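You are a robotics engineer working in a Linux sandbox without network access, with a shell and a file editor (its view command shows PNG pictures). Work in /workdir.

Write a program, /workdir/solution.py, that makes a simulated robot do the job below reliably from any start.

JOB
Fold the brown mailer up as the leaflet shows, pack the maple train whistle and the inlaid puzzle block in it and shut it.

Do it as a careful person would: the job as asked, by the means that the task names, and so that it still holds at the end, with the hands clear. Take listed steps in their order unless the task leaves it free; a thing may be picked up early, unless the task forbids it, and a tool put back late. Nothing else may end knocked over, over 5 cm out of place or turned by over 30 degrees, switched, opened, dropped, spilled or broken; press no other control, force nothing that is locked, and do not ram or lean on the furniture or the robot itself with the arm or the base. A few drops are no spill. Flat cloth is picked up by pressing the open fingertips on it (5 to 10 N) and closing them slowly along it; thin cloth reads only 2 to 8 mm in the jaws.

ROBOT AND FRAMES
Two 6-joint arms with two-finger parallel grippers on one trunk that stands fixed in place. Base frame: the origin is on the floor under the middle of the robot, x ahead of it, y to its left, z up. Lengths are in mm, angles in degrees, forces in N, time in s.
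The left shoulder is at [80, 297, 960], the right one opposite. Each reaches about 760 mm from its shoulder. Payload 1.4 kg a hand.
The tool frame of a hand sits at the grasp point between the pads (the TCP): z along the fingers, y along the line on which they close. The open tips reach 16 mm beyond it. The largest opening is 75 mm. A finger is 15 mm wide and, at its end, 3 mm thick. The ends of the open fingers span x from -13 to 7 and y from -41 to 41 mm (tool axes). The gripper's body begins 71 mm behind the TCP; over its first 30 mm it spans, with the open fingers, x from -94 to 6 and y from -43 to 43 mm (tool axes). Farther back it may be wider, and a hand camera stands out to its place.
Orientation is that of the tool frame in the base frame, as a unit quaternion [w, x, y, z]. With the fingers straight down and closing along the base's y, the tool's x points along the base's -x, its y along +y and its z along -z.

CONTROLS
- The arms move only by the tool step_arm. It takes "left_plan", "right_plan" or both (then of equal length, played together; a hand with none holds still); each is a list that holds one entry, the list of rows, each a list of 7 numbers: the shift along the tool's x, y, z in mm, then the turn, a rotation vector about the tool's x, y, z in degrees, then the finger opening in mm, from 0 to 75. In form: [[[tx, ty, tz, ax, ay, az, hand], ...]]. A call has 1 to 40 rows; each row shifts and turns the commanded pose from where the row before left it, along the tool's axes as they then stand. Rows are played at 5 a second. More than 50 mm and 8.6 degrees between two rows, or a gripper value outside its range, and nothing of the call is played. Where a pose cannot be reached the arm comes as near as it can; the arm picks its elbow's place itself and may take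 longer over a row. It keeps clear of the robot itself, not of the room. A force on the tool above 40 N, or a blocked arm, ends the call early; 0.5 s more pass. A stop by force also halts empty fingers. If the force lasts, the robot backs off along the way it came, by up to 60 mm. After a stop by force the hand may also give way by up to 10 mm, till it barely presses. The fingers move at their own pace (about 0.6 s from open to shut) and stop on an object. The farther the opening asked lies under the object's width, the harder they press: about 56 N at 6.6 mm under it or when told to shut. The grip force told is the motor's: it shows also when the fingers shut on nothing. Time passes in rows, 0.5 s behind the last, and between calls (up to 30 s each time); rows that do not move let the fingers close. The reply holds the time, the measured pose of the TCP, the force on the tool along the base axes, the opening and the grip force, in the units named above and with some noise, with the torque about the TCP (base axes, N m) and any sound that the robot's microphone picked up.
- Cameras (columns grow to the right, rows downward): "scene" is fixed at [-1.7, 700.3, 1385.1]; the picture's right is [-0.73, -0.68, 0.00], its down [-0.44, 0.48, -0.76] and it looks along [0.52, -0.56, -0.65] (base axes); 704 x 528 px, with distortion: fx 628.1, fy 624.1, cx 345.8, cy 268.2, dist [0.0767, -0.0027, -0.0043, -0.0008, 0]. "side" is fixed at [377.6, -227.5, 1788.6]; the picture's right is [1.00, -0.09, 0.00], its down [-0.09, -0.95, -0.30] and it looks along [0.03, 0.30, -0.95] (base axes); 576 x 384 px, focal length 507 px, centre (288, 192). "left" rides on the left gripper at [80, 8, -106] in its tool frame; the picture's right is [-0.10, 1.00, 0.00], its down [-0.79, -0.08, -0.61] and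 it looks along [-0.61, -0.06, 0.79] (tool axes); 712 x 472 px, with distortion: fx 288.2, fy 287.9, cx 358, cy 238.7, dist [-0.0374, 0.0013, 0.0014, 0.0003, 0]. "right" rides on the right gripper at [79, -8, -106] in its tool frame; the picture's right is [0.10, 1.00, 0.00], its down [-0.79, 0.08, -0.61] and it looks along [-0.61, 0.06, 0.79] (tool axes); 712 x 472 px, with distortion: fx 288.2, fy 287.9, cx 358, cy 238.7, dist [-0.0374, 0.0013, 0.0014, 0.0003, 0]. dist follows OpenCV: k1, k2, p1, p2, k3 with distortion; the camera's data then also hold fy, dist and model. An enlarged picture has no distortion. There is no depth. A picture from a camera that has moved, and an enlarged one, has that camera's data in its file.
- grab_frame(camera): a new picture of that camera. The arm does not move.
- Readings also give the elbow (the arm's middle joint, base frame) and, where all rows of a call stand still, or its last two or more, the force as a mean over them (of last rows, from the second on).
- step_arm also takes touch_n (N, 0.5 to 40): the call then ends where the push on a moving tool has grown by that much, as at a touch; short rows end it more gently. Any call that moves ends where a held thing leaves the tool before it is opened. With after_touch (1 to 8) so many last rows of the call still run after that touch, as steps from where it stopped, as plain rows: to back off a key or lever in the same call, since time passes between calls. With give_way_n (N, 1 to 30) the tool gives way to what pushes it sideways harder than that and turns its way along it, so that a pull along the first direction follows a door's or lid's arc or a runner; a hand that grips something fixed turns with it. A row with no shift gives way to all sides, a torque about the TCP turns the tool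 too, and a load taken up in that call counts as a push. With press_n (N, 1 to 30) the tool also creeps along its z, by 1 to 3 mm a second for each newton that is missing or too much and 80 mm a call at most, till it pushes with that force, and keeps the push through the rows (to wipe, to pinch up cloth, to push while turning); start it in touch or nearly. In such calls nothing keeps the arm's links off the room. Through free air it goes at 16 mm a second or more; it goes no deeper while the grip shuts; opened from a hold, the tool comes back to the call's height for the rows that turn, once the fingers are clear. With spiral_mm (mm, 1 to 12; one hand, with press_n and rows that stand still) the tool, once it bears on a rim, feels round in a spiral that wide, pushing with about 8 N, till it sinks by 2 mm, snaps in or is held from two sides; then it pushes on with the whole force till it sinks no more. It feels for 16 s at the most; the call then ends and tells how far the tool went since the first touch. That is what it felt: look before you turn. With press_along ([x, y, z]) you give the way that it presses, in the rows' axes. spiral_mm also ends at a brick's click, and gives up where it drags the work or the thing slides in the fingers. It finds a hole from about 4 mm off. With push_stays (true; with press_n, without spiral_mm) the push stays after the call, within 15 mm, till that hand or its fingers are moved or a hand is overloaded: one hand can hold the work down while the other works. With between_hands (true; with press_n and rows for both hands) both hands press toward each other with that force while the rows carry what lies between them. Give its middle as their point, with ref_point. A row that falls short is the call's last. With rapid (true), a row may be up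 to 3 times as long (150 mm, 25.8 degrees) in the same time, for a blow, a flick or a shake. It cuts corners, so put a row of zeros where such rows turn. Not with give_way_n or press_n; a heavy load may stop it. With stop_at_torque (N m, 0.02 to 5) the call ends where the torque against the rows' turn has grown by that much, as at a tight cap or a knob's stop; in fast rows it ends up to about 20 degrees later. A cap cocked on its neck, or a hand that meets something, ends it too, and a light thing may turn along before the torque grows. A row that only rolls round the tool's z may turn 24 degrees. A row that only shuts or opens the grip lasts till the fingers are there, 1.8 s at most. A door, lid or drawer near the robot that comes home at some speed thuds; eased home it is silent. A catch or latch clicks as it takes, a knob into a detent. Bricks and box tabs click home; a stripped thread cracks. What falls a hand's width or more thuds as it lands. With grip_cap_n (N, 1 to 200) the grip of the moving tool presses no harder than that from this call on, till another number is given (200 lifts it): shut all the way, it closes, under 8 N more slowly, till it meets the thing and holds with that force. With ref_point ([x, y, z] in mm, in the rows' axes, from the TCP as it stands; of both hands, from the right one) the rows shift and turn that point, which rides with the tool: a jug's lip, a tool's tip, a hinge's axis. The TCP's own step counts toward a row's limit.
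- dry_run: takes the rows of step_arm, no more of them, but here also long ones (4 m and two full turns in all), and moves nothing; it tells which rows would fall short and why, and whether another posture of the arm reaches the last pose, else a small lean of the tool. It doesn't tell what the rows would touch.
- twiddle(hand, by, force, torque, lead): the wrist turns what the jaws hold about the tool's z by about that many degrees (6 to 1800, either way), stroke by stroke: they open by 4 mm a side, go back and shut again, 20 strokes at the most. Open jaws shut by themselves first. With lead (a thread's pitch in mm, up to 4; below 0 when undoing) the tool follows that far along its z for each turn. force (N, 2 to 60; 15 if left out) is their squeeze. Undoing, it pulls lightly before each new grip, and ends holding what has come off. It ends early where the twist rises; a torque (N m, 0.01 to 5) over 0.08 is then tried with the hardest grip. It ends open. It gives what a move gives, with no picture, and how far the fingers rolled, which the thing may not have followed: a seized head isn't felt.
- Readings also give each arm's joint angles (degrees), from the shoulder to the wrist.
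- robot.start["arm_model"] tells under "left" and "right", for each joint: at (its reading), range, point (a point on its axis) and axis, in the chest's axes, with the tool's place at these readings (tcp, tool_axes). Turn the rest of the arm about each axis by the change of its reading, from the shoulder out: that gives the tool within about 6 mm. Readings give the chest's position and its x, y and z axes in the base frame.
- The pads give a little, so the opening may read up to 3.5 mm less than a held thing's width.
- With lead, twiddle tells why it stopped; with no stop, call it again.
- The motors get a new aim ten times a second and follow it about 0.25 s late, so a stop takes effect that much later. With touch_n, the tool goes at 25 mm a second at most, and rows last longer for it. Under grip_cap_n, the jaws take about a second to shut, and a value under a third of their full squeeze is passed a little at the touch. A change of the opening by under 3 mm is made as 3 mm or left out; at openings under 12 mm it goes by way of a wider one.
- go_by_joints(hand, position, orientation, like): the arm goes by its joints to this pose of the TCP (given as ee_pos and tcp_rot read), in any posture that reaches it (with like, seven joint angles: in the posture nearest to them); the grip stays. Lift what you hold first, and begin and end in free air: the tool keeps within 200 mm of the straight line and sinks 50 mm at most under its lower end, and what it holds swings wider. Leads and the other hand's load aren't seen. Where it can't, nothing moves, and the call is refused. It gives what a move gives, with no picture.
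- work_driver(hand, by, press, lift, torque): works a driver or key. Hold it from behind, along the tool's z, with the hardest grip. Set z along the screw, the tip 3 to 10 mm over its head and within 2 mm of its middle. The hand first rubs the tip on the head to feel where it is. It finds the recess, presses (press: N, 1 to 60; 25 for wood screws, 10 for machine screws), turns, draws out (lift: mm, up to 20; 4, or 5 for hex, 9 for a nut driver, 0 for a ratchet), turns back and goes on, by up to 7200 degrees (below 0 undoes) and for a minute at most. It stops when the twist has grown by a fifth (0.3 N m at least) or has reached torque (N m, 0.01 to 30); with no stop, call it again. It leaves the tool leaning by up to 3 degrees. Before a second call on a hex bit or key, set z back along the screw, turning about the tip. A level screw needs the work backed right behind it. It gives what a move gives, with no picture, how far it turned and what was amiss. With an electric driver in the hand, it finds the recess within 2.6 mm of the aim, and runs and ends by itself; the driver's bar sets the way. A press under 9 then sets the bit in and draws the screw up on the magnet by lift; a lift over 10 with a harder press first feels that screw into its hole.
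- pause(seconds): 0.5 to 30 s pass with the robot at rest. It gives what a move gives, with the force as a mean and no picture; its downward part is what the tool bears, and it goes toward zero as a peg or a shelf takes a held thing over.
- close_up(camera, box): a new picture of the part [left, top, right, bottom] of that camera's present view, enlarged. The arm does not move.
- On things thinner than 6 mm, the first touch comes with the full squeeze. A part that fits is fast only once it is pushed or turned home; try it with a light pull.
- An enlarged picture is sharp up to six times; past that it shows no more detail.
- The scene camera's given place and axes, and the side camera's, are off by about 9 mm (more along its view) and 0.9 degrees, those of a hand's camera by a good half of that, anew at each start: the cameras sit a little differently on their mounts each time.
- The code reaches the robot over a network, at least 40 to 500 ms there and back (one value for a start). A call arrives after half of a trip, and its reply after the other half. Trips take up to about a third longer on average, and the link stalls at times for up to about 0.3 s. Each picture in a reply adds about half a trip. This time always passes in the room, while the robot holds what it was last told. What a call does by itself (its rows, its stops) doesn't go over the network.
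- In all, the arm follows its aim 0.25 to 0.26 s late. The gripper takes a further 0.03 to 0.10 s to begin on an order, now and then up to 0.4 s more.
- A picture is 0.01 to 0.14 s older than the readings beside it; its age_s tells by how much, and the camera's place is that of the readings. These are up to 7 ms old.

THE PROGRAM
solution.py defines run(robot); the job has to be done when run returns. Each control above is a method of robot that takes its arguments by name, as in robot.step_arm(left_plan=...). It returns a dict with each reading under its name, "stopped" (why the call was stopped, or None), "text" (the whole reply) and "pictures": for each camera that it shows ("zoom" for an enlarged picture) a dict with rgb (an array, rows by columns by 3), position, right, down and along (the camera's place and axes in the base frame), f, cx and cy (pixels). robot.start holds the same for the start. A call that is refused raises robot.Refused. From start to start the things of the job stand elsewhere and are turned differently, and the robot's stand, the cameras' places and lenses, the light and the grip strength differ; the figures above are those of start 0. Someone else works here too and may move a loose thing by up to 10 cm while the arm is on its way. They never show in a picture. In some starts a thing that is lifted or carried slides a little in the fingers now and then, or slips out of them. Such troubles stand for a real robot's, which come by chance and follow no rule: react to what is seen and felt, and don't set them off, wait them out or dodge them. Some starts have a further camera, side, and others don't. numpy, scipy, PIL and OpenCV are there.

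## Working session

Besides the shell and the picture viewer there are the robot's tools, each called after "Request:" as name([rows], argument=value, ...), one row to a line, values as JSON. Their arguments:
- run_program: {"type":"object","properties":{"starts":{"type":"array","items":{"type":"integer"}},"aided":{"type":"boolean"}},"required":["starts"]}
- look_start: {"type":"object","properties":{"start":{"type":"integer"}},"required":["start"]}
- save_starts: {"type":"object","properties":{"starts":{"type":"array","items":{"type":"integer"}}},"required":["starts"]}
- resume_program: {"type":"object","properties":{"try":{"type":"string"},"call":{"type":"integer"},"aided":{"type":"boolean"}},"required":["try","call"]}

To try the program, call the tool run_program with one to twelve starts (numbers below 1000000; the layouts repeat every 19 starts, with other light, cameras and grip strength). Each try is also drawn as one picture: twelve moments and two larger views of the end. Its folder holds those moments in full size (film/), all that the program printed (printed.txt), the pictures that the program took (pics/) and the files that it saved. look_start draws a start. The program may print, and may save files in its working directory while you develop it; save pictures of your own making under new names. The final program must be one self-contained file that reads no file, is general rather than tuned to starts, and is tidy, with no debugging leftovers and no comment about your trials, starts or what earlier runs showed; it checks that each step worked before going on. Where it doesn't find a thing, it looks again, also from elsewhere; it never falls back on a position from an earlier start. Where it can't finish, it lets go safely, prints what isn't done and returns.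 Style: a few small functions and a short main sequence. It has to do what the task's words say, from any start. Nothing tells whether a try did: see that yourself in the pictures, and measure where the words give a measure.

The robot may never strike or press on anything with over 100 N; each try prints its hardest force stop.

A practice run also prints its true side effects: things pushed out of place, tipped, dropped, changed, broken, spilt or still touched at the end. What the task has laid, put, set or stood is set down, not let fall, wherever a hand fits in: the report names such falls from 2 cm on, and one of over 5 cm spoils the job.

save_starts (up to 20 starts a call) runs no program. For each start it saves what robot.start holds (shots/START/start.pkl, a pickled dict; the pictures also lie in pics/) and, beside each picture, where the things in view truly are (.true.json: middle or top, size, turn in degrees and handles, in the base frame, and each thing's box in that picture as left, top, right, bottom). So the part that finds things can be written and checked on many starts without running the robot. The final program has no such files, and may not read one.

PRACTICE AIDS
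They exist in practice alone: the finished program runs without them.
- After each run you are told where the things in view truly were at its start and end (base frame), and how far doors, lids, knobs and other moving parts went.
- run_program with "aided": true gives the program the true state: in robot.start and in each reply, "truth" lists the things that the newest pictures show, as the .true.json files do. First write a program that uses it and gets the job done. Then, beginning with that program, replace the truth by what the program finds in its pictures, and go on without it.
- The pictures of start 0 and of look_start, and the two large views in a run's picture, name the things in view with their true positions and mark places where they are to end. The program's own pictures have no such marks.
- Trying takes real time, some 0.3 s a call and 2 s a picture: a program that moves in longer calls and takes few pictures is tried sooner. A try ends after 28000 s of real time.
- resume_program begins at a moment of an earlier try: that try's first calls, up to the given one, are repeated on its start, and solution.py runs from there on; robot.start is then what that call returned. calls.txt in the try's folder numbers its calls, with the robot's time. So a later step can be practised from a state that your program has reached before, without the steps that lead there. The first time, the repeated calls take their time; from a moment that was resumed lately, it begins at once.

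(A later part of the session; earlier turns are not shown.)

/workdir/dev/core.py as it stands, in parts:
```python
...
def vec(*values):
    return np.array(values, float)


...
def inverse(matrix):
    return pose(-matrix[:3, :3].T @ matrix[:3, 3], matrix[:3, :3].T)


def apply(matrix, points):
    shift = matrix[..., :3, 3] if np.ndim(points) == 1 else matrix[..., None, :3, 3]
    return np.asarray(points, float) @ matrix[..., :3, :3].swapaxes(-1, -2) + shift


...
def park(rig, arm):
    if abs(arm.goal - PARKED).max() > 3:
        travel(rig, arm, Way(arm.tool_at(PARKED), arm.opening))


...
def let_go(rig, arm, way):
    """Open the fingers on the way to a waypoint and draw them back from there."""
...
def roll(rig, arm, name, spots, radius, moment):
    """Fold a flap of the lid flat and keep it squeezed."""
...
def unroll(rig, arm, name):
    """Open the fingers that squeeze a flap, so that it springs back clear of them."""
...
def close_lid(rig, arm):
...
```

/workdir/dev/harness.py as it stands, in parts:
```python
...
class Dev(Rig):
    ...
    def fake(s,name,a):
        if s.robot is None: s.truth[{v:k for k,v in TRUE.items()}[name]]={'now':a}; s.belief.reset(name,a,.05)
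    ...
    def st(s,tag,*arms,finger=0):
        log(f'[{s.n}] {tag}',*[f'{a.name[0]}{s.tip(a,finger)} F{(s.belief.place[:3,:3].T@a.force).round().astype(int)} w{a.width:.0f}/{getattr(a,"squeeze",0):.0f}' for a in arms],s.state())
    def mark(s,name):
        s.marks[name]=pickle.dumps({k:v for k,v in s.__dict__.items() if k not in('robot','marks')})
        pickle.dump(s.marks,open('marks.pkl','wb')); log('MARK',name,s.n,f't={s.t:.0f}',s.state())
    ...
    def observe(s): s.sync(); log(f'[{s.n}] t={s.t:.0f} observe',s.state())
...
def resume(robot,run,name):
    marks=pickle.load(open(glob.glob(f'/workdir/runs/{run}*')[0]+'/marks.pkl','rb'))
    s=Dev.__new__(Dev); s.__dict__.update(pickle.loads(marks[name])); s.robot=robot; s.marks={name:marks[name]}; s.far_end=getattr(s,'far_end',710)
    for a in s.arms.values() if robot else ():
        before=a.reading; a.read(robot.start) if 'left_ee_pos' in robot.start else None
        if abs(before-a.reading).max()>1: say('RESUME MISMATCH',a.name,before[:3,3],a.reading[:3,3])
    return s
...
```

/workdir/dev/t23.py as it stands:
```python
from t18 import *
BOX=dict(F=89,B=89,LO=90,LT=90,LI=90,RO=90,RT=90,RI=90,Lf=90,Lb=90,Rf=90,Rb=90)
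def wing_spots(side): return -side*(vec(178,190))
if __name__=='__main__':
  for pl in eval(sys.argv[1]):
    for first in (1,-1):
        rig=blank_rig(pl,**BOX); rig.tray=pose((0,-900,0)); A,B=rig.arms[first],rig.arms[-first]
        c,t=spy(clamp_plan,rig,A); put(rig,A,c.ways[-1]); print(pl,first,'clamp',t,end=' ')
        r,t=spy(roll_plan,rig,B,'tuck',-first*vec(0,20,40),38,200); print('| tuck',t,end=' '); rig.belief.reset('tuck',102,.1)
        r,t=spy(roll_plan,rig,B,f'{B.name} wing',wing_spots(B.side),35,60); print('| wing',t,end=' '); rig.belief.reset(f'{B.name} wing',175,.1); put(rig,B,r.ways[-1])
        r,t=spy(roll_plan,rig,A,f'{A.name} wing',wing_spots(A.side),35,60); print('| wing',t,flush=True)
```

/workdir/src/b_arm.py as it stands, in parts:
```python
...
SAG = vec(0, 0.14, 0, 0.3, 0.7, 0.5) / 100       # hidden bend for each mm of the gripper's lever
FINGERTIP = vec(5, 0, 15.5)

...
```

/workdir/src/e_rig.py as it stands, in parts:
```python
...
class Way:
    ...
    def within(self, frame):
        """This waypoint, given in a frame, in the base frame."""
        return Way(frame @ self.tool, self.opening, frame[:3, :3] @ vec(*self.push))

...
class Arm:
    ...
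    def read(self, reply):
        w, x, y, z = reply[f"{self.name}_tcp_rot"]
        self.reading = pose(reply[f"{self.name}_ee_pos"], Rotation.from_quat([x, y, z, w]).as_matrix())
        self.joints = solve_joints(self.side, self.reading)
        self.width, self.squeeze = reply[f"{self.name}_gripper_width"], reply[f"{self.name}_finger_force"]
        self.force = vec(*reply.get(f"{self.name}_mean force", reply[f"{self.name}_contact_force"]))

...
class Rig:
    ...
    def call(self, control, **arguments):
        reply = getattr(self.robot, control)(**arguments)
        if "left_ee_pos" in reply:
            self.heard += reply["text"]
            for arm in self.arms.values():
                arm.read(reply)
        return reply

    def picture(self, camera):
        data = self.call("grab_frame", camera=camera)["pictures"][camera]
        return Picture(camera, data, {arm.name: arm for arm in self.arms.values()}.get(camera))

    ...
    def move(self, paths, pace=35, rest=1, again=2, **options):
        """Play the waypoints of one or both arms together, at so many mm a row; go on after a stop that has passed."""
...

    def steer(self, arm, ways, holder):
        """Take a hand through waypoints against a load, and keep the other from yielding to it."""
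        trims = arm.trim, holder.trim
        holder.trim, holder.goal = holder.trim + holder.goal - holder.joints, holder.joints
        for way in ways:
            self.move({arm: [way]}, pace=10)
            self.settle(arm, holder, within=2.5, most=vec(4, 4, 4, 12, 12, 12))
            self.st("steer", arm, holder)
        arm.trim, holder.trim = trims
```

```bash
cd /workdir; cat dev/harness.py; cat solution.py; cat dev/build.py dev/last.sh dev/plan.py dev/dry.py; ls dev; ls runs | tail -14
```

```text
"""dev harness round the core: logging, truth, marks for resume"""
import sys,os,re,pickle,copy,builtins,glob,time
sys.path.insert(0,'/workdir/dev')
import core
from core import *
import model, geo
np.set_printoptions(precision=1,suppress=True,linewidth=190)
def log(*a):
    with open('log.txt','a') as f: builtins.print(*a,file=f)
core.log=log
def say(*a): log(*a); builtins.print(*a)
TRUE={'front wall':'front','back wall':'back','lid':'lid','tuck flap':'tuck'}
SHORT={'front':'F','back':'B','lid':'lid','tuck':'tuck'}
for s,k in (('left','L'),('right','R')):
    for a,b_,c in (('outer wall','outer','O'),('wall top','rim','T'),('inner wall','inner','I'),('front ear','front ear','f'),('back ear','back ear','b'),('lid wing','wing','W')):
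        TRUE[f'{s} {a}']=f'{s} {b_}'; SHORT[f'{s} {b_}']=k+c
class Dev(Rig):
    watch=0; touching=(); tray=pose((486,-243,TABLE),turn(Z,-85))
    def __init__(s,robot):
        super().__init__(robot); s.n=0; s.truth={}; s.marks={}; s.note(robot.start); s.t=0; s.keep=[]
    def note(s,r):
        for t in r.get('truth',[]) or []: s.truth[t['name'].replace('brown mailer ','')]=t
    def call(s,control,**k):
        s.n+=1
        if s.robot is None:
            for a in s.arms.values(): a.joints=a.goal; a.reading=linkage(a.side,a.goal)[2]; a.width=a.opening
            return {'stopped':None,'text':''}
        try: r=super().call(control,**k)
        except s.robot.Refused as e:
            log('REFUSED',s.n,e); s.n-=1; raise
        s.note(r); s.t=r.get('time',s.t)
        if control not in('grab_frame','close_up'):
            for l in r['text'].split('\n'):
                if l.strip() and not re.match(r'(time|stops so far|left_|right_|chest|(left|right) joints allow)',l): log('   >>',s.n,l[:260])
        return r
    def look(s,camera):
        if s.robot is not None: return super().look(camera)
    def picture(s,camera):
        if s.robot is None: return
        p=super().picture(camera)
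        os.makedirs('obs',exist_ok=True)
        data={k:v for k,v in p.data.items() if k!='rgb'}
        pickle.dump(dict(n=s.n,camera=camera,data=data,reading={a.side:a.reading for a in s.arms.values()},width={a.side:a.width for a in s.arms.values()},belief=copy.deepcopy(s.belief),truth=copy.deepcopy(s.truth)),open(f'obs/{s.n:03d}.pkl','wb'))
        return p
    def move(s,paths,*a,**k):
        worst=(99,); cur={arm:arm.way for arm in s.arms.values()}; low=(99,)
        for leg in range(max(map(len,paths.values()))):
            nxt={arm:(paths[arm][min(leg,len(paths[arm])-1)] if arm in paths else cur[arm]) for arm in cur}
            for arm in paths:
                q=arm.joints_for(nxt[arm].tool); low=min(low,(round(joint_margin(q)),leg,arm.name,q.round().tolist()))
            if np.linalg.norm(nxt[s.left].tool[:3,3]-nxt[s.right].tool[:3,3])<330 and (leg%2==0 or leg==max(map(len,paths.values()))-1):
                worst=min(worst,(round(model.arm_gap(nxt[s.left].tool,nxt[s.left].opening,nxt[s.right].tool,nxt[s.right].opening)),leg))
            cur=nxt
        for arm in paths:
            g=min(model.body_gap(arm.name,w.tool) for w in paths[arm][::2]+paths[arm][-1:])
            if g<5: log('!! platform',s.n+1,arm.name,round(g))
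        for arm in paths:
            if s.watch:
                g=s.gaps(arm,paths[arm][-1],s.watch); g={k:v for k,v in g.items() if k not in s.touching}
                if g: log('!! near',s.n+1,arm.name,g)
        if worst[0]<8: log('!! hands gap',s.n+1,worst)
        if low[0]<0: log('!! reach',s.n+1,low)
        return super().move(paths,*a,**k)
    def settle(s,*arms,**k):
        super().settle(*arms,**k)
        if s.robot is not None:
            for a in arms:
                with open('trim.txt','a') as f: builtins.print(a.side,*a.goal.round(2),*(a.command-a.joints).round(2),*a.heading.round(2),file=f)
    def fake(s,name,a):
        if s.robot is None: s.truth[{v:k for k,v in TRUE.items()}[name]]={'now':a}; s.belief.reset(name,a,.05)
    def true_angles(s): return {TRUE[k]:t['now'] for k,t in s.truth.items() if k in TRUE}
    def true_place(s):
        m=s.truth['brown mailer']; return vec(*m['centre'][:2],wrapped(m['yaw']+90,180))
    def state(s):
        if 'brown mailer' not in s.truth: return ''
        a=s.true_angles(); m=s.truth['brown mailer']
        box=[k for k in HINGES if k not in('lid','tuck') and 'wing' not in k]
        if all(abs(a.get(k,0)-90)<5 for k in box): a={k:v for k,v in a.items() if k not in box}
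        for side in HAND.values():
            mine=[k for k in box if k.startswith(side)]
            if all(abs(a.get(k,0)-90)<5 for k in mine): a={k:v for k,v in a.items() if k not in mine}
        return ' '.join(f'{SHORT[k]}={a[k]:.0f}' for k in HINGES if abs(a.get(k,0))>2.5)+f" | {s.true_place()} z{m['centre'][2]:.0f} t{m.get('tilt')}"
    def tip(s,arm,finger=0): return apply(inverse(s.belief.place)@arm.tool,FINGERTIP+finger*(arm.width/2+1)*Y)
    def st(s,tag,*arms,finger=0):
        log(f'[{s.n}] {tag}',*[f'{a.name[0]}{s.tip(a,finger)} F{(s.belief.place[:3,:3].T@a.force).round().astype(int)} w{a.width:.0f}/{getattr(a,"squeeze",0):.0f}' for a in arms],s.state())
    def mark(s,name):
        s.marks[name]=pickle.dumps({k:v for k,v in s.__dict__.items() if k not in('robot','marks')})
        pickle.dump(s.marks,open('marks.pkl','wb')); log('MARK',name,s.n,f't={s.t:.0f}',s.state())
    def sync(s,doubt=0.05):
        "take the angles and the place's change from the truth"
        for k,v in s.true_angles().items(): s.belief.reset(k,v,doubt)
        s.belief.mean[s.belief.slots['place']]=s.true_place()+s.gauge
    def observe(s): s.sync(); log(f'[{s.n}] t={s.t:.0f} observe',s.state())
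    def set_gauge(s): s.gauge=s.belief['place']-s.true_place(); log('gauge',s.gauge)
    def gaps(s,arm,way=None,lim=8):
        M=arm.tool if way is None else way.tool
        return model.box_gaps(M,arm.width if way is None else way.opening,{SHORT[k]:v for k,v in s.belief.angles.items()},s.belief.place,arm.name,lim)
def resume(robot,run,name):
    marks=pickle.load(open(glob.glob(f'/workdir/runs/{run}*')[0]+'/marks.pkl','rb'))
    s=Dev.__new__(Dev); s.__dict__.update(pickle.loads(marks[name])); s.robot=robot; s.marks={name:marks[name]}; s.far_end=getattr(s,'far_end',710)
    for a in s.arms.values() if robot else ():
        before=a.reading; a.read(robot.start) if 'left_ee_pos' in robot.start else None
        if abs(before-a.reading).max()>1: say('RESUME MISMATCH',a.name,before[:3,3],a.reading[:3,3])
    return s
def begin(robot):
    rig=Dev(robot); rig.belief.reset('place',rig.true_place(),(1,1,.3))
    rig.far_end=apply(rig.belief.place,[(286,70,0),(286,-70,0)])[:,0].max()+10
    for arm in rig.arms.values(): park(rig,arm)
    for arm in (rig.left,rig.right):
        calibrate(rig,arm); park(rig,arm); log(arm.name,rig.belief[arm.name],rig.belief.doubt(arm.name))
    rig.set_gauge()
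    if 'side' in robot.start['pictures']: rig.picture('side')
    return rig
import sys; sys.path.insert(0,'/workdir/dev')
from plan import *
def run(robot):
    rig=resume(robot,'052','open'); L,R=rig.left,rig.right
    fold_lid_flaps(rig); rig.picture('scene'); rig.mark('flaps')
"""concatenate src/*.py into dev/core.py (and, with 'final', solution.py)"""
import glob,sys
def build():
    text='\n\n'.join(open(f).read() for f in sorted(glob.glob('/workdir/src/[a-z]_*.py')))
    open('/workdir/dev/core.py','w').write(text); return text
if __name__=='__main__':
    t=build()
    if 'final' in sys.argv: open('/workdir/solution.py','w').write(t)
    print(t.count('\n'),'lines')
d=$(ls -dt /workdir/runs/${2}* | head -1); echo $d; cut -c1-${1:-200} $d/log.txt
"""offline feasibility helpers"""
import sys; sys.path.insert(0,'/workdir/dev')
from harness import *
LAY=[(315,253,-24),(330,99,-13),(371,273,8),(468,237,37),(332,276,16),(389,175,-37),(397,57,-13),(264,111,3),(329,240,22),(409,166,8),(467,205,32),(356,51,-6),(367,205,-21),(299,222,-5),(303,160,7),(418,30,4),(325,108,4),(472,242,-39),(276,164,26)]
def PL(x,y,h): return pose((x,y,TABLE),turn(Z,h))
FLAT={k:0. for k in HINGES}
E0=np.zeros(15)
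def margin(side,tool): return joint_margin(readings_for(side,tool,E0))
_c={}
def cloud(g):
    g=round(g)
    if g not in _c:
        P=model.gripper_parts(g); _c[g]=(np.vstack([P['f+'][::3],P['f-'][::3]]),np.vstack([P[k][::2] for k in model.BODY]))
    return _c[g]
def dist(name,M,pts):
    L=apply(inverse(M),pts); d2=outside_by(name,L); dz=abs(L[:,2]-1.5)-1.5
    return np.where((d2<0)&(dz<0),np.maximum(d2,dz),np.hypot(np.maximum(d2,0),np.maximum(dz,0))).min()
def gaps(tool,g,ang,touching=()):
    "tool in box frame"
    f,b=(apply(tool,c) for c in cloud(g)); al=np.vstack([f,b]); out={'table':al[:,2].min()}
    for k,M in panel_poses(np.eye(4),ang).items(): out[k]=dist(k,M,b if k in touching else al)
    return out
def worst(d): k=min(d,key=d.get); return round(d[k]),SHORT.get(k,k)
def platform(tool):
    body=apply(tool,[(8,0,16),(100,0,-120),(-44,0,-190)]+[(x,y,-80) for x in(-94,6) for y in(-64,64)])
    return np.maximum(body[:,0]-160,body[:,2]-872).min()
def grasp(sx,side,r,d,phi,flip):
    c,s=cos_sin(phi)
    return pose((sx*(59+r),side*(95+d),1.5),axes_from(-vec(sx*c,side*s,0),flip*vec(sx*s,-side*c,0)))
class FakeRobot:
    start=pickle.load(open('/workdir/shots/9/start.pkl','rb'))
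def blank_rig(place=(400,180,0),**angles):
    rig=Dev(FakeRobot); rig.robot=None; rig.far_end=2000; rig.belief.reset('place',place,.1); rig.gauge=np.zeros(3)
    rig.tray=pose((486,-243,TABLE),turn(Z,-85))
    for a in rig.arms.values():
        a.joints=PARKED.copy(); a.restart()
    for k,v in angles.items(): rig.belief.reset({v:k for k,v in SHORT.items()}[k],v,.1)
    return rig
def why(rig,arm,stages,p):
    out=[]
    for st,w in zip(stages,p.ways):
        pl=rig.belief.place if st.place is None else st.place; r=Room(rig,arm,pl,st.angles,st.touching); w=w.within(pl); s=r.spare(w)
        q=arm.joints_for(w.tool); m=np.minimum(q-JOINT_LOW,JOINT_HIGH-q); d={**r.last,f'j{m.argmin()+1}':m.min()-5,'plat':ease(arm,w)-4.99}; k=min(d,key=d.get)
        out.append(f'{s:.0f}{SHORT.get(k,k)[:4]}')
    return ' '.join(out)
import sys,os; os.makedirs('/tmp/dry',exist_ok=True); os.chdir('/tmp/dry'); open('log.txt','w'); sys.path.insert(0,'/workdir')
import solution
try: solution.run(None)
finally: print(''.join(l[:200].rstrip()+'\n' for l in open('log.txt') if l.startswith('!!') or '-a' in sys.argv))
__pycache__
build.py
core.py
dry.py
exp.py
geo.py
grid.py
harness.py
last.sh
layouts.py
lib.py
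model.py
mont.py
plan.py
t1.py
t10.py
t11.py
t12.py
t13.py
t14.py
t15.py
t16.py
t17.py
t18.py
t19.py
t2.py
t20.py
t21.py
t22.py
t23.py
t24.py
t3.py
t4.py
t5.py
t6.py
t7.py
t8.py
t9.py
top.py
vis0.py
043_start9
044_start9
045_start9
046_start9
047_start9
048_start9
049_start9
050_start9
051_start9
052_start9
053_start9
054_start9
055_start9
056_start9
```

```bash
cd /workdir; sh dev/last.sh 190 056 | grep -v come | tail -70; ls runs/056_start9 runs/056_start9/film; cat dev/mont.py
```

```text
/workdir/runs/056_start9
[322] around r[ 60.5 -68.7 104.6] F[-3 -2  1] w32/0  | [383. 134.   1.] z741 t0
[323] shut r[ 62.8 -67.7 106.1] F[-2 -1  1] w2/53  | [383. 134.   2.] z742 t1
[323] t=1026 observe  | [383. 134.   2.] z742 t1
roll tuck [-2.  9. 11. 14. 17. 20. 14.  9. 29. 31. 25. 17.] 5.287824142811336
[326] steer l[100.4 -21.  212.3] F[3 0 0] w32/0 r[ 61.8 -68.5 106.1] F[-1 -1  1] w2/52  | [383. 134.   2.] z742 t1
[330] steer l[ 83.9 -19.1 215.9] F[-3  2 -4] w54/0 r[ 60.7 -67.1 107. ] F[-3 -1  1] w2/53 tuck=7 | [379. 138.   3.] z744 t1
[335] steer l[ 75.2 -19.2 214.6] F[ 3  1 -1] w54/0 r[ 58.3 -67.4 105.1] F[-6 -1  0] w2/53 tuck=12 | [375. 136.   4.] z743 t1
[340] steer l[ 59.1 -19.5 205.8] F[4 1 4] w54/0 r[ 59.4 -67.8 105.2] F[-6 -1 -1] w2/53 tuck=40 | [375. 136.   4.] z743 t1
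[345] steer l[ 50.4 -22.  198.7] F[2 0 1] w54/0 r[ 64.3 -69.6 104.8] F[-3  0  0] w2/53 tuck=66 | [380. 136.   2.] z744 t2
[350] steer l[ 48.8 -20.9 188.5] F[ 2 -1  4] w54/0 r[ 65.2 -70.2 105.7] F[ 1  0 -1] w2/53 tuck=78 | [383. 135.   2.] z744 t3
[355] steer l[ 47.5 -21.  176.1] F[1 1 4] w54/0 r[ 63.4 -68.8 105.8] F[-1  0  0] w2/54 tuck=94 | [383. 135.   1.] z744 t2
[360] steer l[ 49.6 -20.3 160.3] F[-1 -1  1] w48/0 r[ 63.5 -68.8 105.8] F[0 1 0] w2/53 tuck=117 | [384. 135.   1.] z744 t2
[365] steer l[ 45.7 -19.9 148.9] F[0 0 3] w40/0 r[ 63.4 -68.8 105.8] F[ 1  0 -1] w2/53 tuck=128 | [384. 135.   1.] z744 t2
[370] steer l[ 51.2 -19.6 140. ] F[-1  0  1] w31/0 r[ 63.  -69.1 106.1] F[ 0  1 -1] w2/53 tuck=146 | [384. 135.   1.] z742 t1
[372] flat l[ 56.2 -19.3 139.5] F[-2  1  3] w11/52 tuck=166 | [384. 135.   2.] z743 t1
[373] unrolled l[ 37.4  14.7 194.4] F[ 1 -2 -2] w65/0 tuck=100 | [383. 135.   2.] z742 t0
[373] t=1117 observe tuck=100 | [383. 135.   2.] z742 t0
MARK tuck 373 t=1117 tuck=100 | [383. 135.   2.] z742 t0
roll left wing [ 5. 17. 18. 19. 21. 22. 13.  9. 27. 21. 14. 11.] 5.6428179762296296
[379] steer l[ 92.6 117.7 120.9] F[3 1 0] w32/0 r[ 63.2 -69.1 106.4] F[-2  0  0] w2/53 tuck=100 | [384. 135.   2.] z742 t0
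[382] steer l[ 81.1 122.  120.5] F[ 0  0 -1] w47/0 r[ 61.1 -68.  106.5] F[-1  0  1] w2/53 tuck=100 LW=7 | [378. 136.   3.] z743 t1
[387] steer l[ 73.2 120.6 120.6] F[ 3  0 -1] w47/0 r[ 60.9 -68.4 105.7] F[-2  0  1] w2/53 tuck=100 LW=12 | [377. 136.   4.] z742 t0
[392] steer l[ 64.  115.6 121. ] F[ 3  2 -1] w47/0 r[ 60.  -69.4 105.4] F[-2 -2  1] w2/53 tuck=100 LW=20 | [374. 134.   5.] z742 t0
[394] steer l[ 54.7 107.1 121.1] F[ 3  3 -1] w47/0 r[ 61.5 -69.7 105.1] F[-4 -2  1] w2/53 tuck=100 LW=50 | [376. 134.   4.] z743 t1
[399] steer l[ 52.2  96.4 122.9] F[0 0 1] w47/0 r[ 63.9 -69.3 106.6] F[1 0 0] w2/53 tuck=100 LW=37 | [387. 134.   2.] z742 t0
[401] steer l[ 50.7  86.5 119.8] F[ 2  2 -1] w47/0 r[ 63.7 -69.2 106.6] F[1 0 0] w2/53 tuck=100 LW=37 | [387. 134.   2.] z742 t0
[402] steer l[ 51.8  76.8 120. ] F[ 2  1 -2] w41/0 r[ 63.7 -69.2 106.5] F[1 0 0] w2/53 tuck=100 LW=37 | [387. 134.   2.] z742 t0
[404] steer l[ 52.3  67.9 121.6] F[ 2  1 -1] w35/0 r[ 63.7 -69.3 106.5] F[ 2  0 -1] w2/53 tuck=100 LW=35 | [387. 134.   2.] z742 t0
[405] steer l[ 53.   60.1 120.9] F[ 2  1 -1] w26/0 r[ 63.5 -69.4 106.5] F[1 1 1] w2/53 tuck=100 LW=30 | [386. 134.   2.] z742 t0
[407] flat l[ 58.7  57.8 122.6] F[-1  2  0] w2/53 tuck=100 | [384. 132.   3.] z744 t0
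[409] away r[  67.1 -113.7  118.3] F[3 1 0] w32/0 tuck=100 | [383. 129.   2.] z742 t1
[409] t=1196 observe tuck=100 | [383. 129.   2.] z742 t1
roll right wing [-1.  7.  7.  8.  9. 10. 11.  9. 14.  6.  4. -1.] 3.81323663509285
[413] steer r[  94.1 -118.6  131.6] F[-2 -1  1] w32/0 l[ 57.9  59.6 122.7] F[0 1 1] w2/53 tuck=100 | [383. 128.   2.] z743 t1
[416] steer r[  78.8 -121.6  131.5] F[ 4  2 -3] w47/0 l[ 56.1  59.  123.3] F[-2 -1  0] w2/53 tuck=100 LW=3 RW=7 | [380. 127.   1.] z743 t0
[421] steer r[  72.1 -121.2  133. ] F[ 2 -3 -1] w47/0 l[ 55.8  59.5 123.5] F[-4  1  1] w2/53 tuck=100 LW=3 RW=14 | [377. 127.   1.] z745 t0
[422] steer r[  63.9 -115.4  132.6] F[ 5 -3 -2] w47/0 l[ 55.7  59.  123.2] F[-3  3  1] w2/53 tuck=100 LW=3 RW=32 | [377. 128.   1.] z744 t0
[423] steer r[  55.9 -105.   133.4] F[ 3 -2 -3] w47/0 l[ 57.1  60.2 123.3] F[-4  2  0] w2/52 tuck=100 LW=3 RW=59 | [379. 128.   1.] z744 t0
[424] steer r[ 52.8 -96.4 133.5] F[ 3 -1 -3] w47/0 l[ 57.6  60.3 123.1] F[-2  2 -1] w2/53 tuck=100 LW=3 RW=78 | [380. 128.   1.] z744 t0
[425] steer r[ 49.7 -85.5 134.6] F[-2 -4  1] w47/0 l[ 60.   60.8 122.6] F[-2  1  0] w2/53 tuck=100 LW=3 RW=97 | [384. 128.   2.] z743 t0
[430] steer r[ 47.6 -75.2 133.3] F[-2  0  2] w41/0 l[ 60.1  60.8 122.5] F[ 0  1 -1] w2/53 tuck=100 RW=111 | [386. 130.   3.] z743 t1
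[434] steer r[ 50.7 -67.9 130.2] F[-2 -3  1] w35/0 l[ 59.1  60.7 122.5] F[0 2 0] w2/53 tuck=100 RW=125 | [385. 130.   2.] z743 t1
[435] steer r[ 52.6 -59.7 130.2] F[ 1 -2  0] w27/0 l[ 58.6  60.9 122.4] F[1 1 0] w2/53 tuck=100 RW=142 | [384. 130.   2.] z743 t1
[437] flat r[ 57.4 -57.3 130.6] F[-2 -4  1] w6/53 tuck=100 LW=3 RW=172 | [382. 133.   2.] z743 t1
[438] unrolled l[ 34.5 111.4 170.2] F[0 0 0] w65/0 tuck=100 LW=22 RW=172 | [378. 136.   1.] z743 t1
[438] t=1262 observe tuck=100 LW=22 RW=172 | [378. 136.   1.] z743 t1
[440] unrolled r[  40.8 -130.   129.8] F[ 1  1 -2] w65/0 tuck=100 LW=22 RW=104 | [382. 140.   3.] z741 t0
[440] t=1271 observe tuck=100 LW=22 RW=104 | [382. 140.   3.] z741 t0
[441] t=1280 observe tuck=100 LW=22 RW=104 | [382. 140.   3.] z741 t0
MARK flaps 442 t=1280 tuck=100 LW=22 RW=104 | [382. 140.   3.] z741 t0
runs/056_start9:
calls.txt
film
film.png
log.txt
marks.pkl
obs
pics
printed.txt
solution.py
trim.txt

runs/056_start9/film:
00_1002s.png
01_1056s.png
02_1056s.png
03_1113s.png
04_1113s.png
05_1192s.png
06_1192s.png
07_1259s.png
08_1259s.png
09_1280s.png
10_1280s.png
11_1280s.png
#!/usr/bin/env python3
"""mont.py [run] [-c cols] [-w width] [-n numbers,..] : montage of the pictures a run took"""
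import sys,glob,cv2,numpy as np,argparse,os
ap=argparse.ArgumentParser(); ap.add_argument('run',nargs='?'); ap.add_argument('-c',type=int,default=3); ap.add_argument('-w',type=int,default=528); ap.add_argument('-r',default=None); ap.add_argument('-g',default='pics/*.png'); ap.add_argument('-o',default='m'); ap.add_argument('--gamma',type=float,default=1)
a=ap.parse_args()
run=sorted(glob.glob('/workdir/runs/*'),key=os.path.getmtime)[-1] if not a.run else glob.glob(f'/workdir/runs/{a.run}*')[0]
fs=[f for f in sorted(glob.glob(run+'/'+a.g)) if not os.path.basename(f).startswith('000_')]
if a.r: fs=eval('fs['+a.r+']') if ':' in a.r else [fs[int(i)] for i in a.r.split(',')]
H=a.w*3//4; ims=[]
for f in fs:
    im=cv2.imread(f); k=min(a.w/im.shape[1],H/im.shape[0]); im=cv2.resize(im,None,fx=k,fy=k,interpolation=cv2.INTER_AREA)
    if a.gamma!=1: im=(255*(im/255.)**a.gamma).astype(np.uint8)
    c=np.zeros((H,a.w,3),np.uint8); c[:im.shape[0],:im.shape[1]]=im[:H,:a.w]; cv2.putText(c,os.path.basename(f)[:-4],(4,16),0,0.55,(0,0,255),2); ims.append(c)
while len(ims)%a.c: ims.append(np.zeros_like(ims[0]))
cv2.imwrite(f'/workdir/my/{a.o}.png',np.vstack([np.hstack(ims[i:i+a.c]) for i in range(0,len(ims),a.c)])); print(run,len(fs))
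```

```bash
cd /workdir; cat dev/model.py | head -120; cat dev/t24.py; cat dev/t18.py
```

```text
from geo import *
import cv2
from scipy.spatial import ConvexHull, cKDTree
from scipy.spatial.distance import cdist
def mir(p): return [(x,-y) for x,y in p][::-1]
def sym(p): return p+mir(p)
EAR=[(62,95),(116,95),(114,125.5),(100,150.3),(66,150.3),(62,147)]
PAN={'base':(None,None,None,sym([(59,98.2),(-59,98.2)])),
 'F':('base',(-59,0),(0,1),sym([(-59,95.7),(-118.3,95.7)])),
 'B':('base',(59,0),(0,-1),sym([(118.5,95.7),(59,95.7)])),
 'lid':('B',(118.3,0),(0,-1),sym([(233.7,88),(118.5,88)])),
 'tuck':('lid',(233.7,0),(0,-1),sym([(286.5,60),(284,71),(276,80),(264,82.7),(233.7,82.7)]))}
for s,k in ((1,'L'),(-1,'R')):
    m=(lambda p:p) if s>0 else mir
    PAN[k+'O']=('base',(0,98.2*s),(s,0),m([(60.6,98.2),(60.6,157.5),(-60.6,157.5),(-60.6,98.2)]))
    PAN[k+'T']=(k+'O',(0,157.3*s),(s,0),m([(56.6,157.3),(56.6,164),(-56.6,164),(-56.6,157.3)]))
    PAN[k+'I']=(k+'T',(0,164*s),(s,0),m([(56.3,164),(53.6,222),(-53.6,222),(-56.3,164)]))
    PAN[k+'f']=('F',(0,95*s),(s,0),m([(-x,y) for x,y in EAR][::-1]))
    PAN[k+'b']=('B',(0,95*s),(s,0),m(EAR))
    PAN[k+'W']=('lid',(0,87.7*s),(s,0),m([(121.5,88),(227,88),(209.5,137.5),(170.5,137.5),(154,129.5),(141,121),(132,113),(126,105),(122.3,96)]))
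def frames(ang,B=np.eye(4)):
    out={}
    for k,(par,p,ax,_) in PAN.items():
        if par is None: out[k]=B; continue
        R=rot([*ax,0],ang.get(k,0)); c=A([*p,1.5]); out[k]=out[par]@T(c-R@c,R)
    return out
def hull_points(V,step):
    H=ConvexHull(V); pts=[]
    for t in H.simplices:
        a,b,c=V[t]; n=max(1,int(np.ceil(max(np.linalg.norm(a-b),np.linalg.norm(a-c),np.linalg.norm(b-c))/step)))
        i,j=np.meshgrid(np.arange(n+1),np.arange(n+1)); ok=i+j<=n
        pts.append(a+np.outer(i[ok]/n,b-a)+np.outer(j[ok]/n,c-a))
    pts=np.vstack(pts); _,u=np.unique(np.round(pts/(step*.7)),axis=0,return_index=True)
    return np.vstack([pts[u],V])
def boxV(x,y,z): return A([(a,b,c) for a in x for b in y for c in z],float)
SEC=[(16,-4,2.3,0),(0,-18,4.5,0),(-13,-30,7,0),(-40,-58,18,1.5),(-52,-90,23,2.5),(-60,-94,26,3),(-71,-94,26,3)]
FINGER=[np.vstack([boxV((x,8),(yi,yo),(z,)) for z,x,yo,yi in SEC[i:i+2]]) for i in range(len(SEC)-1)]
ring=lambda r,z:A([(-44+r*np.cos(a),r*np.sin(a),z) for a in np.arange(12)*np.pi/6])
BODY={'plate':boxV((-94,6),(-43,43),(-71,-92)),'motor':np.vstack([ring(30,-92),ring(30,-195)]),'plug':boxV((-94,-72),(-16,16),(-92,-111)),
      'stalk':boxV((-15,80),(-12,12),(-118,-129)),'cam':boxV((-12,12),(-12,12),(-12,12))@rot([0,1,0],-37.5).T+[87,0,-118]}
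FP=np.vstack([hull_points(V,3 if i<3 else 5) for i,V in enumerate(FINGER)]); BP={k:hull_points(V*A([1,1.6 if k=='cam' else 1,1]),8) for k,V in BODY.items()}
def gripper_parts(g): return {'f+':FP+[0,g/2,0],'f-':(FP+[0,g/2,0])*[1,-1,1],**BP}
def spheres(hand,q):
    P,ax,M=links(hand,q); O,S,E,Pp,W,_=P; n=ax[1]; ya=ax[4]*SIDE[hand]
    fo=unit(Pp-E); a=rot(n,13.77)@fo; K=Pp-245*a
    out=[]
    for u,v,r in ((S,E,40),(E,K,42),(K,Pp,35),(Pp-20*n,Pp+20*n,36),(W+25*ya,W+50*ya,36),(Pp,W+50*ya,30)):
        for t in np.linspace(0,1,int(np.linalg.norm(u-v)/20)+2): out.append([*(u+(v-u)*t),r])
    return A(out)
def robot_cloud(hand,M,g,coarse=True):
    pts=np.vstack(list(gripper_parts(g).values()))
    if coarse: pts=pts[::5]
    q=ik(hand,M); S=spheres(hand,q) if q is not None else np.zeros((0,4))
    return tf(M,pts),S
def arm_gap(Ml,gl,Mr,gr):
    (pl,sl),(pr,sr)=robot_cloud('left',Ml,gl),robot_cloud('right',Mr,gr)
    d=cKDTree(pl).query(pr)[0].min()
    for p,s in ((pl,sr),(pr,sl)):
        if len(s): d=min(d,(cdist(p,s[:,:3])-s[:,3]).min())
    if len(sl) and len(sr): d=min(d,(cdist(sl[:,:3],sr[:,:3])-sl[:,3:]-sr[:,3]).min())
    return d
def body_gap(hand,M):
    p,s=robot_cloud(hand,M,75); s=s[-14:]
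    f=lambda p:np.where((p[:,0]<160)&(p[:,2]<868),np.maximum(p[:,0]-160,p[:,2]-868),np.hypot(np.maximum(p[:,0]-160,0),np.maximum(p[:,2]-868,0)))
    return min(f(p).min(),(f(s)-s[:,3]).min() if len(s) else 999)
def panel_dist(k,Fk,pts):
    """signed distance of points to panel k"""
    L=tf(inv(Fk),pts); V=A(PAN[k][3],float); E=np.roll(V,-1,0)-V; N=np.column_stack([E[:,1],-E[:,0]]); N/=np.linalg.norm(N,axis=1)[:,None]
    if ((V.mean(0)-V[0])@N[0])>0: N=-N
    d2=((L[:,None,:2]-V)*N).sum(2).max(1); dz=np.abs(L[:,2]-1.5)-1.5
    return np.where((d2<0)&(dz<0),np.maximum(d2,dz),np.hypot(np.maximum(d2,0),np.maximum(dz,0)))
def box_gaps(M,g,ang,B=np.eye(4),hand=None,lim=12):
    Fs=frames(ang,B); out={}
    for part,pts in gripper_parts(g).items():
        W=tf(M,pts)
        for k in PAN:
            d=panel_dist(k,Fs[k],W); i=d.argmin()
            if d[i]<lim and d[i]<out.get(k,(99,))[0]: out[k]=(round(float(d[i]),1),part,pts[i].round().astype(int).tolist())
        z=tf(inv(B),W)[:,2].min()
        if z<lim and z<out.get('table',(99,))[0]: out['table']=(round(float(z),1),part)
    if hand and ik(hand,M) is not None:
        S=spheres(hand,ik(hand,M))
        for k in PAN:
            d=(panel_dist(k,Fs[k],S[:,:3])-S[:,3]).min()
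            if d<lim: out[k+'/arm']=round(float(d))
    return out
def draw(ang,B,hands,eye,size=460,span=520,centre=(20,0,60)):
    """orthographic z-buffer-free sketch; hands: {hand:(M,g)}"""
    v=-unit(eye); r=unit(np.cross(v,[0,0,1.] if abs(v[2])<.99 else [1,0,0])); d=np.cross(v,r); Rb=B[:3,:3]; v,r,d=Rb@v,Rb@r,Rb@d; c=tf(B,centre)
    P=[];C=[]
    for k,Fk in frames(ang,B).items():
        V=A(PAN[k][3],float); lo,hi=V.min(0),V.max(0); G=np.stack(np.meshgrid(np.arange(lo[0],hi[0],.7),np.arange(lo[1],hi[1],.7)),-1).reshape(-1,2); G=np.column_stack([G,np.full(len(G),1.5)])
        E=np.roll(V,-1,0)-V; N=np.column_stack([E[:,1],-E[:,0]]); N/=np.linalg.norm(N,axis=1)[:,None]
        if ((V.mean(0)-V[0])@N[0])>0: N=-N
        e=((G[:,None,:2]-V)*N).sum(2).max(1); G=G[e<0]; e=e[e<0]
        sh=.55+.45*abs(Fk[:3,2]@unit([.3,.5,.8])); P.append(tf(Fk,G)); C.append(np.where(e[:,None]>-1.5,A([30,50,70]),A([120,175,215])*sh))
    for h,(M,g) in hands.items():
        col=A([200,110,60] if h=='left' else [70,70,210]); global DENSE
        if 'DENSE' not in globals(): DENSE=(np.vstack([hull_points(V,.9) for V in FINGER]),np.vstack([hull_points(V,1) for V in BODY.values()]))
        pts=np.vstack([DENSE[0]+[0,g/2,0],(DENSE[0]+[0,g/2,0])*[1,-1,1],DENSE[1]]); W=tf(M,pts); P.append(W); C.append(col*np.clip(.75-((W-M[:3,3])@v)[:,None]/250+.12*np.sin(pts[:,2:]/3),.25,1.2))
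        q=ik(h,M)
        if q is not None:
            u=np.random.default_rng(0).normal(size=(1500,3)); u/=np.linalg.norm(u,axis=1)[:,None]
            for s in spheres(h,q)[-22:]: P.append(s[:3]+u*s[3]); C.append(np.tile(col*.8,(len(u),1)))
    P=np.vstack(P)-c; C=np.vstack(C); o=np.argsort(-(P@v)); P=P[o]; C=C[o]
    x=(P@r*size/span+size/2).astype(int); y=(P@d*size/span+size/2).astype(int); ok=(x>=0)&(y>=0)&(x<size)&(y<size)
    im=np.full((size,size,3),235,np.uint8); im[y[ok],x[ok]]=np.clip(C[ok],0,255); return im
from t23 import *
for pl in [(380,130,0),(380,60,0),(410,130,0),(350,130,0)]:
    for side in (1,-1):
        rig=blank_rig(pl,**BOX,LW=100,RW=100,tuck=102); rig.tray=pose((0,-900,0))
        r,t=spy(close_plan,rig,rig.arms[side]); print(pl,side,t)
for w in r.ways: print(apply(w.tool,FINGERTIP),w.tool[:3,2],w.opening)
from plan import *
import core
def spy(f,*a):
    keep=core.plan; got=[]
    def p(rig,arm,st,**k): r=keep(rig,arm,st,**k); got.append((st,r)); return r
    core.plan=p; r=f(*a); core.plan=keep; st=got[-1][0]
    return r,f'c{r.cost:.0f} '+why(a[0],r.arm,st,r)
def put(rig,arm,way): arm.joints=arm.joints_for(way.within(rig.belief.place).tool); arm.restart(); arm.opening=arm.width=way.opening
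def parkit(arm): arm.joints=PARKED.copy(); arm.restart()
if __name__=='__main__':
  for pl in [(422,194,16),(380,170,0),(380,170,18),(380,270,0),(380,270,18),(350,200,10)]:
    for side in (1,-1):
        rig=blank_rig(pl,F=82,B=77); W,H=rig.arms[side],rig.arms[-side]
        h,t=spy(hold_plan,rig,H); put(rig,H,h.ways[-1]); print(pl,side,'hold',t,h.ways[-1].tool[:3,2],end=' ')
        for wall in OUTWARD: print('|',wall,spy(ear_plan,rig,W,wall,side)[1],end=' ')
        print()
```

```bash
cd /workdir; python3 - <<'E'
import re
p='src/e_rig.py'; s=open(p).read()
old=s[s.index('    def steer('):]
new='''    def steer(self, arm, ways, holder):
        """Take a hand through waypoints against a load; they ride with the work as the hand that holds it yields."""
        trims, start = (arm.trim, holder.trim), inverse(holder.tool)
        holder.trim, holder.goal = holder.trim + holder.goal - holder.joints, holder.joints
        for way in ways:
            for again in range(4):
                target = way.within(holder.tool @ start)
                if again and np.linalg.norm(apply(arm.tool, FINGERTIP) - apply(target.tool, FINGERTIP)) < 3:
                    break
                for each, gain in ((arm, 0.8 * (again > 0)), (holder, 0.3)):
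                    each.trim = np.clip(each.trim + gain * (each.goal - each.joints), -MOST_TRIM, MOST_TRIM)
                self.move({arm: [target], holder: [holder.way]}, pace=10)
            self.st("steer", arm, holder)
        arm.trim, holder.trim = trims
'''
s=s.replace(old,new); open(p,'w').write(s)
p='src/b_arm.py'; s=open(p).read()
s=s.replace("FINGERTIP = vec","MOST_TRIM = vec(4, 4, 4, 12, 12, 12)\nFINGERTIP = vec",1); open(p,'w').write(s)
E
cd dev; python3 build.py; cd ..; cat > solution.py <<'E'
import sys; sys.path.insert(0,'/workdir/dev')
from plan import *
def run(robot):
    rig=resume(robot,'056','tuck'); L,R=rig.left,rig.right
    first,second=R,L
    roll(rig, second, f"{second.name} wing", -second.side * vec(178, 190), 30, 90)
    let_go(rig, first, first.way)
    rig.observe()
    roll(rig, first, f"{first.name} wing", -first.side * vec(178, 190), 30, 90)
    for arm in (second, first):
        unroll(rig, arm, f"{arm.name} wing")
        rig.fake(f"{arm.name} wing", 100)
        rig.observe()
        park(rig, arm)
    rig.observe(); rig.picture('scene'); rig.mark('flaps')
    close_lid(rig,L); rig.picture('scene'); park(rig,L)
    if robot: rig.call('pause',seconds=20)
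    rig.observe(); rig.picture('scene')
E
python3 dev/dry.py -a | grep -v steer | head -40
```

```text
1301 lines
roll left wing [-1. 12. 12. 14. 16. 18. 13.  9. 24. 24. 23. 23.] 4.695456664027714
[375] come l[ 92.7 153.  142.3] F[ 1 -2 -2] w32/0 tuck=100 | [383. 135.   2.] z742 t0
[387] flat l[ 57.7  57.9 120.5] F[ 1 -2 -2] w0/0 tuck=100 | [383. 135.   2.] z742 t0
[389] away r[  60.4 -113.1  117.4] F[-2 -1  1] w32/54 tuck=100 | [383. 135.   2.] z742 t0
[389] t=1117 observe tuck=100 | [383. 135.   2.] z742 t0
roll right wing [ 0.  9.  9.  9. 10. 11. 12.  9. 14.  9.  6.  4.] 1.7715367501933945
[390] come r[  92.5 -159.   131.8] F[-2 -1  1] w32/54 tuck=100 | [383. 135.   2.] z742 t0
[402] flat r[ 57.9 -57.9 132.5] F[-2 -1  1] w0/54 tuck=100 | [383. 135.   2.] z742 t0
[403] unrolled l[ 36.3 118.5 155.9] F[ 1 -2 -2] w65/0 tuck=100 | [383. 135.   2.] z742 t0
[403] t=1117 observe tuck=100 LW=100 | [383. 135.   2.] z742 t0
[404] come l[-156.1  321.4  253.7] F[ 1 -2 -2] w65/0 tuck=100 LW=100 | [383. 135.   2.] z742 t0
[405] unrolled r[  35.9 -127.9  133. ] F[-2 -1  1] w65/54 tuck=100 LW=100 | [383. 135.   2.] z742 t0
[405] t=1117 observe tuck=100 LW=100 RW=100 | [383. 135.   2.] z742 t0
[406] come r[-200.3 -601.8  259.8] F[-2 -1  1] w65/54 tuck=100 LW=100 RW=100 | [383. 135.   2.] z742 t0
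[406] t=1117 observe tuck=100 LW=100 RW=100 | [383. 135.   2.] z742 t0
MARK flaps 406 t=1117 tuck=100 LW=100 RW=100 | [383. 135.   2.] z742 t0
close [-2. 15. 17. 24. 31. 28. 33. 31. 26. 13. 19. 18.  8. 34.] 3.8583871404076007
[407] come l[ 58.5   0.  235.8] F[ 1 -2 -2] w50/0 tuck=100 LW=100 RW=100 | [383. 135.   2.] z742 t0
[408] close l[ 55.5   0.  170.8] F[ 1 -2 -2] w44/0 tuck=100 LW=100 RW=100 | [383. 135.   2.] z742 t0
[409] close l[ 48.5   0.  160.7] F[ 1 -2 -2] w30/0 tuck=100 LW=100 RW=100 | [383. 135.   2.] z742 t0
[410] close l[ 31.4   0.  155.3] F[ 1 -2 -2] w0/0 tuck=100 LW=100 RW=100 | [383. 135.   2.] z742 t0
[411] close l[ 15.6   0.  146.8] F[ 1 -2 -2] w0/0 tuck=100 LW=100 RW=100 | [383. 135.   2.] z742 t0
[412] close l[  1.5   0.  135.8] F[ 1 -2 -2] w0/0 tuck=100 LW=100 RW=100 | [383. 135.   2.] z742 t0
[413] close l[-10.3   0.  123. ] F[ 1 -2 -2] w0/0 tuck=100 LW=100 RW=100 | [383. 135.   2.] z742 t0
[414] close l[-19.7   0.  108.5] F[ 1 -2 -2] w0/0 tuck=100 LW=100 RW=100 | [383. 135.   2.] z742 t0
[415] close l[-26.2   0.   92.6] F[ 1 -2 -2] w0/0 tuck=100 LW=100 RW=100 | [383. 135.   2.] z742 t0
[416] close l[-29.8   0.   75.9] F[ 1 -2 -2] w0/0 tuck=100 LW=100 RW=100 | [383. 135.   2.] z742 t0
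[417] close l[-38.2   0.   85.2] F[ 1 -2 -2] w44/0 tuck=100 LW=100 RW=100 | [383. 135.   2.] z742 t0
[418] close l[-43.7   0.   79.7] F[ 1 -2 -2] w50/0 tuck=100 LW=100 RW=100 | [383. 135.   2.] z742 t0
[419] close l[-45.9   0.   63.2] F[ 1 -2 -2] w50/0 tuck=100 LW=100 RW=100 | [383. 135.   2.] z742 t0
[420] close l[-45.9   0.  123.2] F[ 1 -2 -2] w50/0 tuck=100 LW=100 RW=100 | [383. 135.   2.] z742 t0
[422] come l[-156.1  321.4  253.7] F[ 1 -2 -2] w50/0 tuck=100 LW=100 RW=100 | [383. 135.   2.] z742 t0
[422] t=1117 observe tuck=100 LW=100 RW=100 | [383. 135.   2.] z742 t0
```

Request:
resume_program(try="056_start9", call=373, aided=true)

```text
start 9: the program ran to its end; ended at 1344 s after 90 calls; force stops 0; side effects: none; picture: runs/057_start9/film.png
truly, at the start (base frame, mm): brown mailer middle [409.0, 166.0, 741.0], turned -82.0 degrees; maple train whistle middle [441.0, -247.0, 752.0], turned -82.0 degrees; brown mailer inside top [413.0, 167.0, 743.0], turned -82.0 degrees; inlaid puzzle block middle [528.0, -239.0, 752.0], turned -89.0 degrees; brown mailer front wall middle [322.0, 154.0, 741.0], turned to 0.0 degrees (shut 90.0, open 0.0); brown mailer right front ear middle [340.0, 34.0, 741.0], turned to -0.0 degrees (shut 90.0, open 0.0); brown mailer left front ear middle [305.0, 274.0, 741.0], turned to -0.0 degrees (shut 90.0, open 0.0); brown mailer right outer wall middle [427.0, 40.0, 741.0], turned to -0.0 degrees (shut 90.0, open 0.0); brown mailer right wall top middle [432.0, 7.0, 741.0], turned to 0.0 degrees (shut 90.0, open 0.0); brown mailer left outer wall middle [390.0, 293.0, 741.0], turned to -0.0 degrees (shut 90.0, open 0.0); brown mailer back wall middle [497.0, 179.0, 741.0], turned to -0.0 degrees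 (shut 90.0, open 0.0); brown mailer right inner wall middle [437.0, -25.0, 741.0], turned to 0.0 degrees (shut 90.0, open 0.0); brown mailer left wall top middle [386.0, 326.0, 741.0], turned to 0.0 degrees (shut 90.0, open 0.0); brown mailer right back ear middle [513.0, 59.0, 741.0], turned to 0.0 degrees (shut 90.0, open 0.0); brown mailer left inner wall middle [381.0, 357.0, 741.0], turned to 0.0 degrees (shut 90.0, open 0.0); brown mailer left back ear middle [478.0, 299.0, 741.0], turned to 0.0 degrees (shut 90.0, open 0.0)
truly, at the end (base frame, mm): brown mailer middle [387.0, 144.0, 741.0], turned -86.0 degrees; maple train whistle middle [441.0, -247.0, 752.0], turned -82.0 degrees; brown mailer inside top [391.0, 144.0, 743.0], turned -86.0 degrees; inlaid puzzle block middle [528.0, -239.0, 752.0], turned -89.0 degrees; brown mailer left lid wing middle [391.0, 253.0, 838.0], turned to -4.4 degrees (shut 90.0, open 0.0); brown mailer left wall top middle [379.0, 239.0, 800.0], turned to 94.4 degrees (shut 90.0, open 0.0); brown mailer left front ear middle [346.0, 236.0, 770.0], turned to 89.5 degrees (shut 90.0, open 0.0); brown mailer left outer wall middle [379.0, 242.0, 771.0], turned to 89.6 degrees (shut 90.0, open 0.0); brown mailer left inner wall middle [380.0, 235.0, 771.0], turned to 84.9 degrees (shut 90.0, open 0.0); brown mailer tuck flap middle [342.0, 141.0, 848.0], turned to 100.1 degrees (shut 90.0, open 0.0); brown mailer lid middle [399.0, 145.0, 836.0], turned to 50.6 degrees (shut 90.0, open 0.0); brown mailer front wall middle [328.0, 139.0, 771.0], turned to 89.4 degrees (shut 90.0, open 0.0); brown mailer back wall middle [445.0, 149.0, 771.0], turned to 91.2 degrees (shut 90.0, open 0.0); order tray middle [486.0, -243.0, 746.0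], turned -85.0 degrees
truly, parts that move: brown mailer front wall turns from 90 (shut) to 0 (open) degrees: 0 at the start, 0 to 89.8 on the way, 89.4 at the end; brown mailer right front ear turns from 90 (shut) to 0 (open) degrees: -0 at the start, -0 to -0 on the way, -0 at the end; brown mailer left front ear turns from 90 (shut) to 0 (open) degrees: -0 at the start, -0 to 89.5 on the way, 89.5 at the end; brown mailer right outer wall turns from 90 (shut) to 0 (open) degrees: -0 at the start, -0 to 89.5 on the way, 89.5 at the end; brown mailer right wall top turns from 90 (shut) to 0 (open) degrees: 0 at the start, 0 to 85.8 on the way, 85.7 at the end; brown mailer left outer wall turns from 90 (shut) to 0 (open) degrees: -0 at the start, -0 to 89.6 on the way, 89.6 at the end; brown mailer back wall turns from 90 (shut) to 0 (open) degrees: -0 at the start, -0 to 91.3 on the way, 91.2 at the end; brown mailer right inner wall turns from 90 (shut) to 0 (open) degrees: 0 at the start, 0 to 93.6 on the way, 93.6 at the end
```

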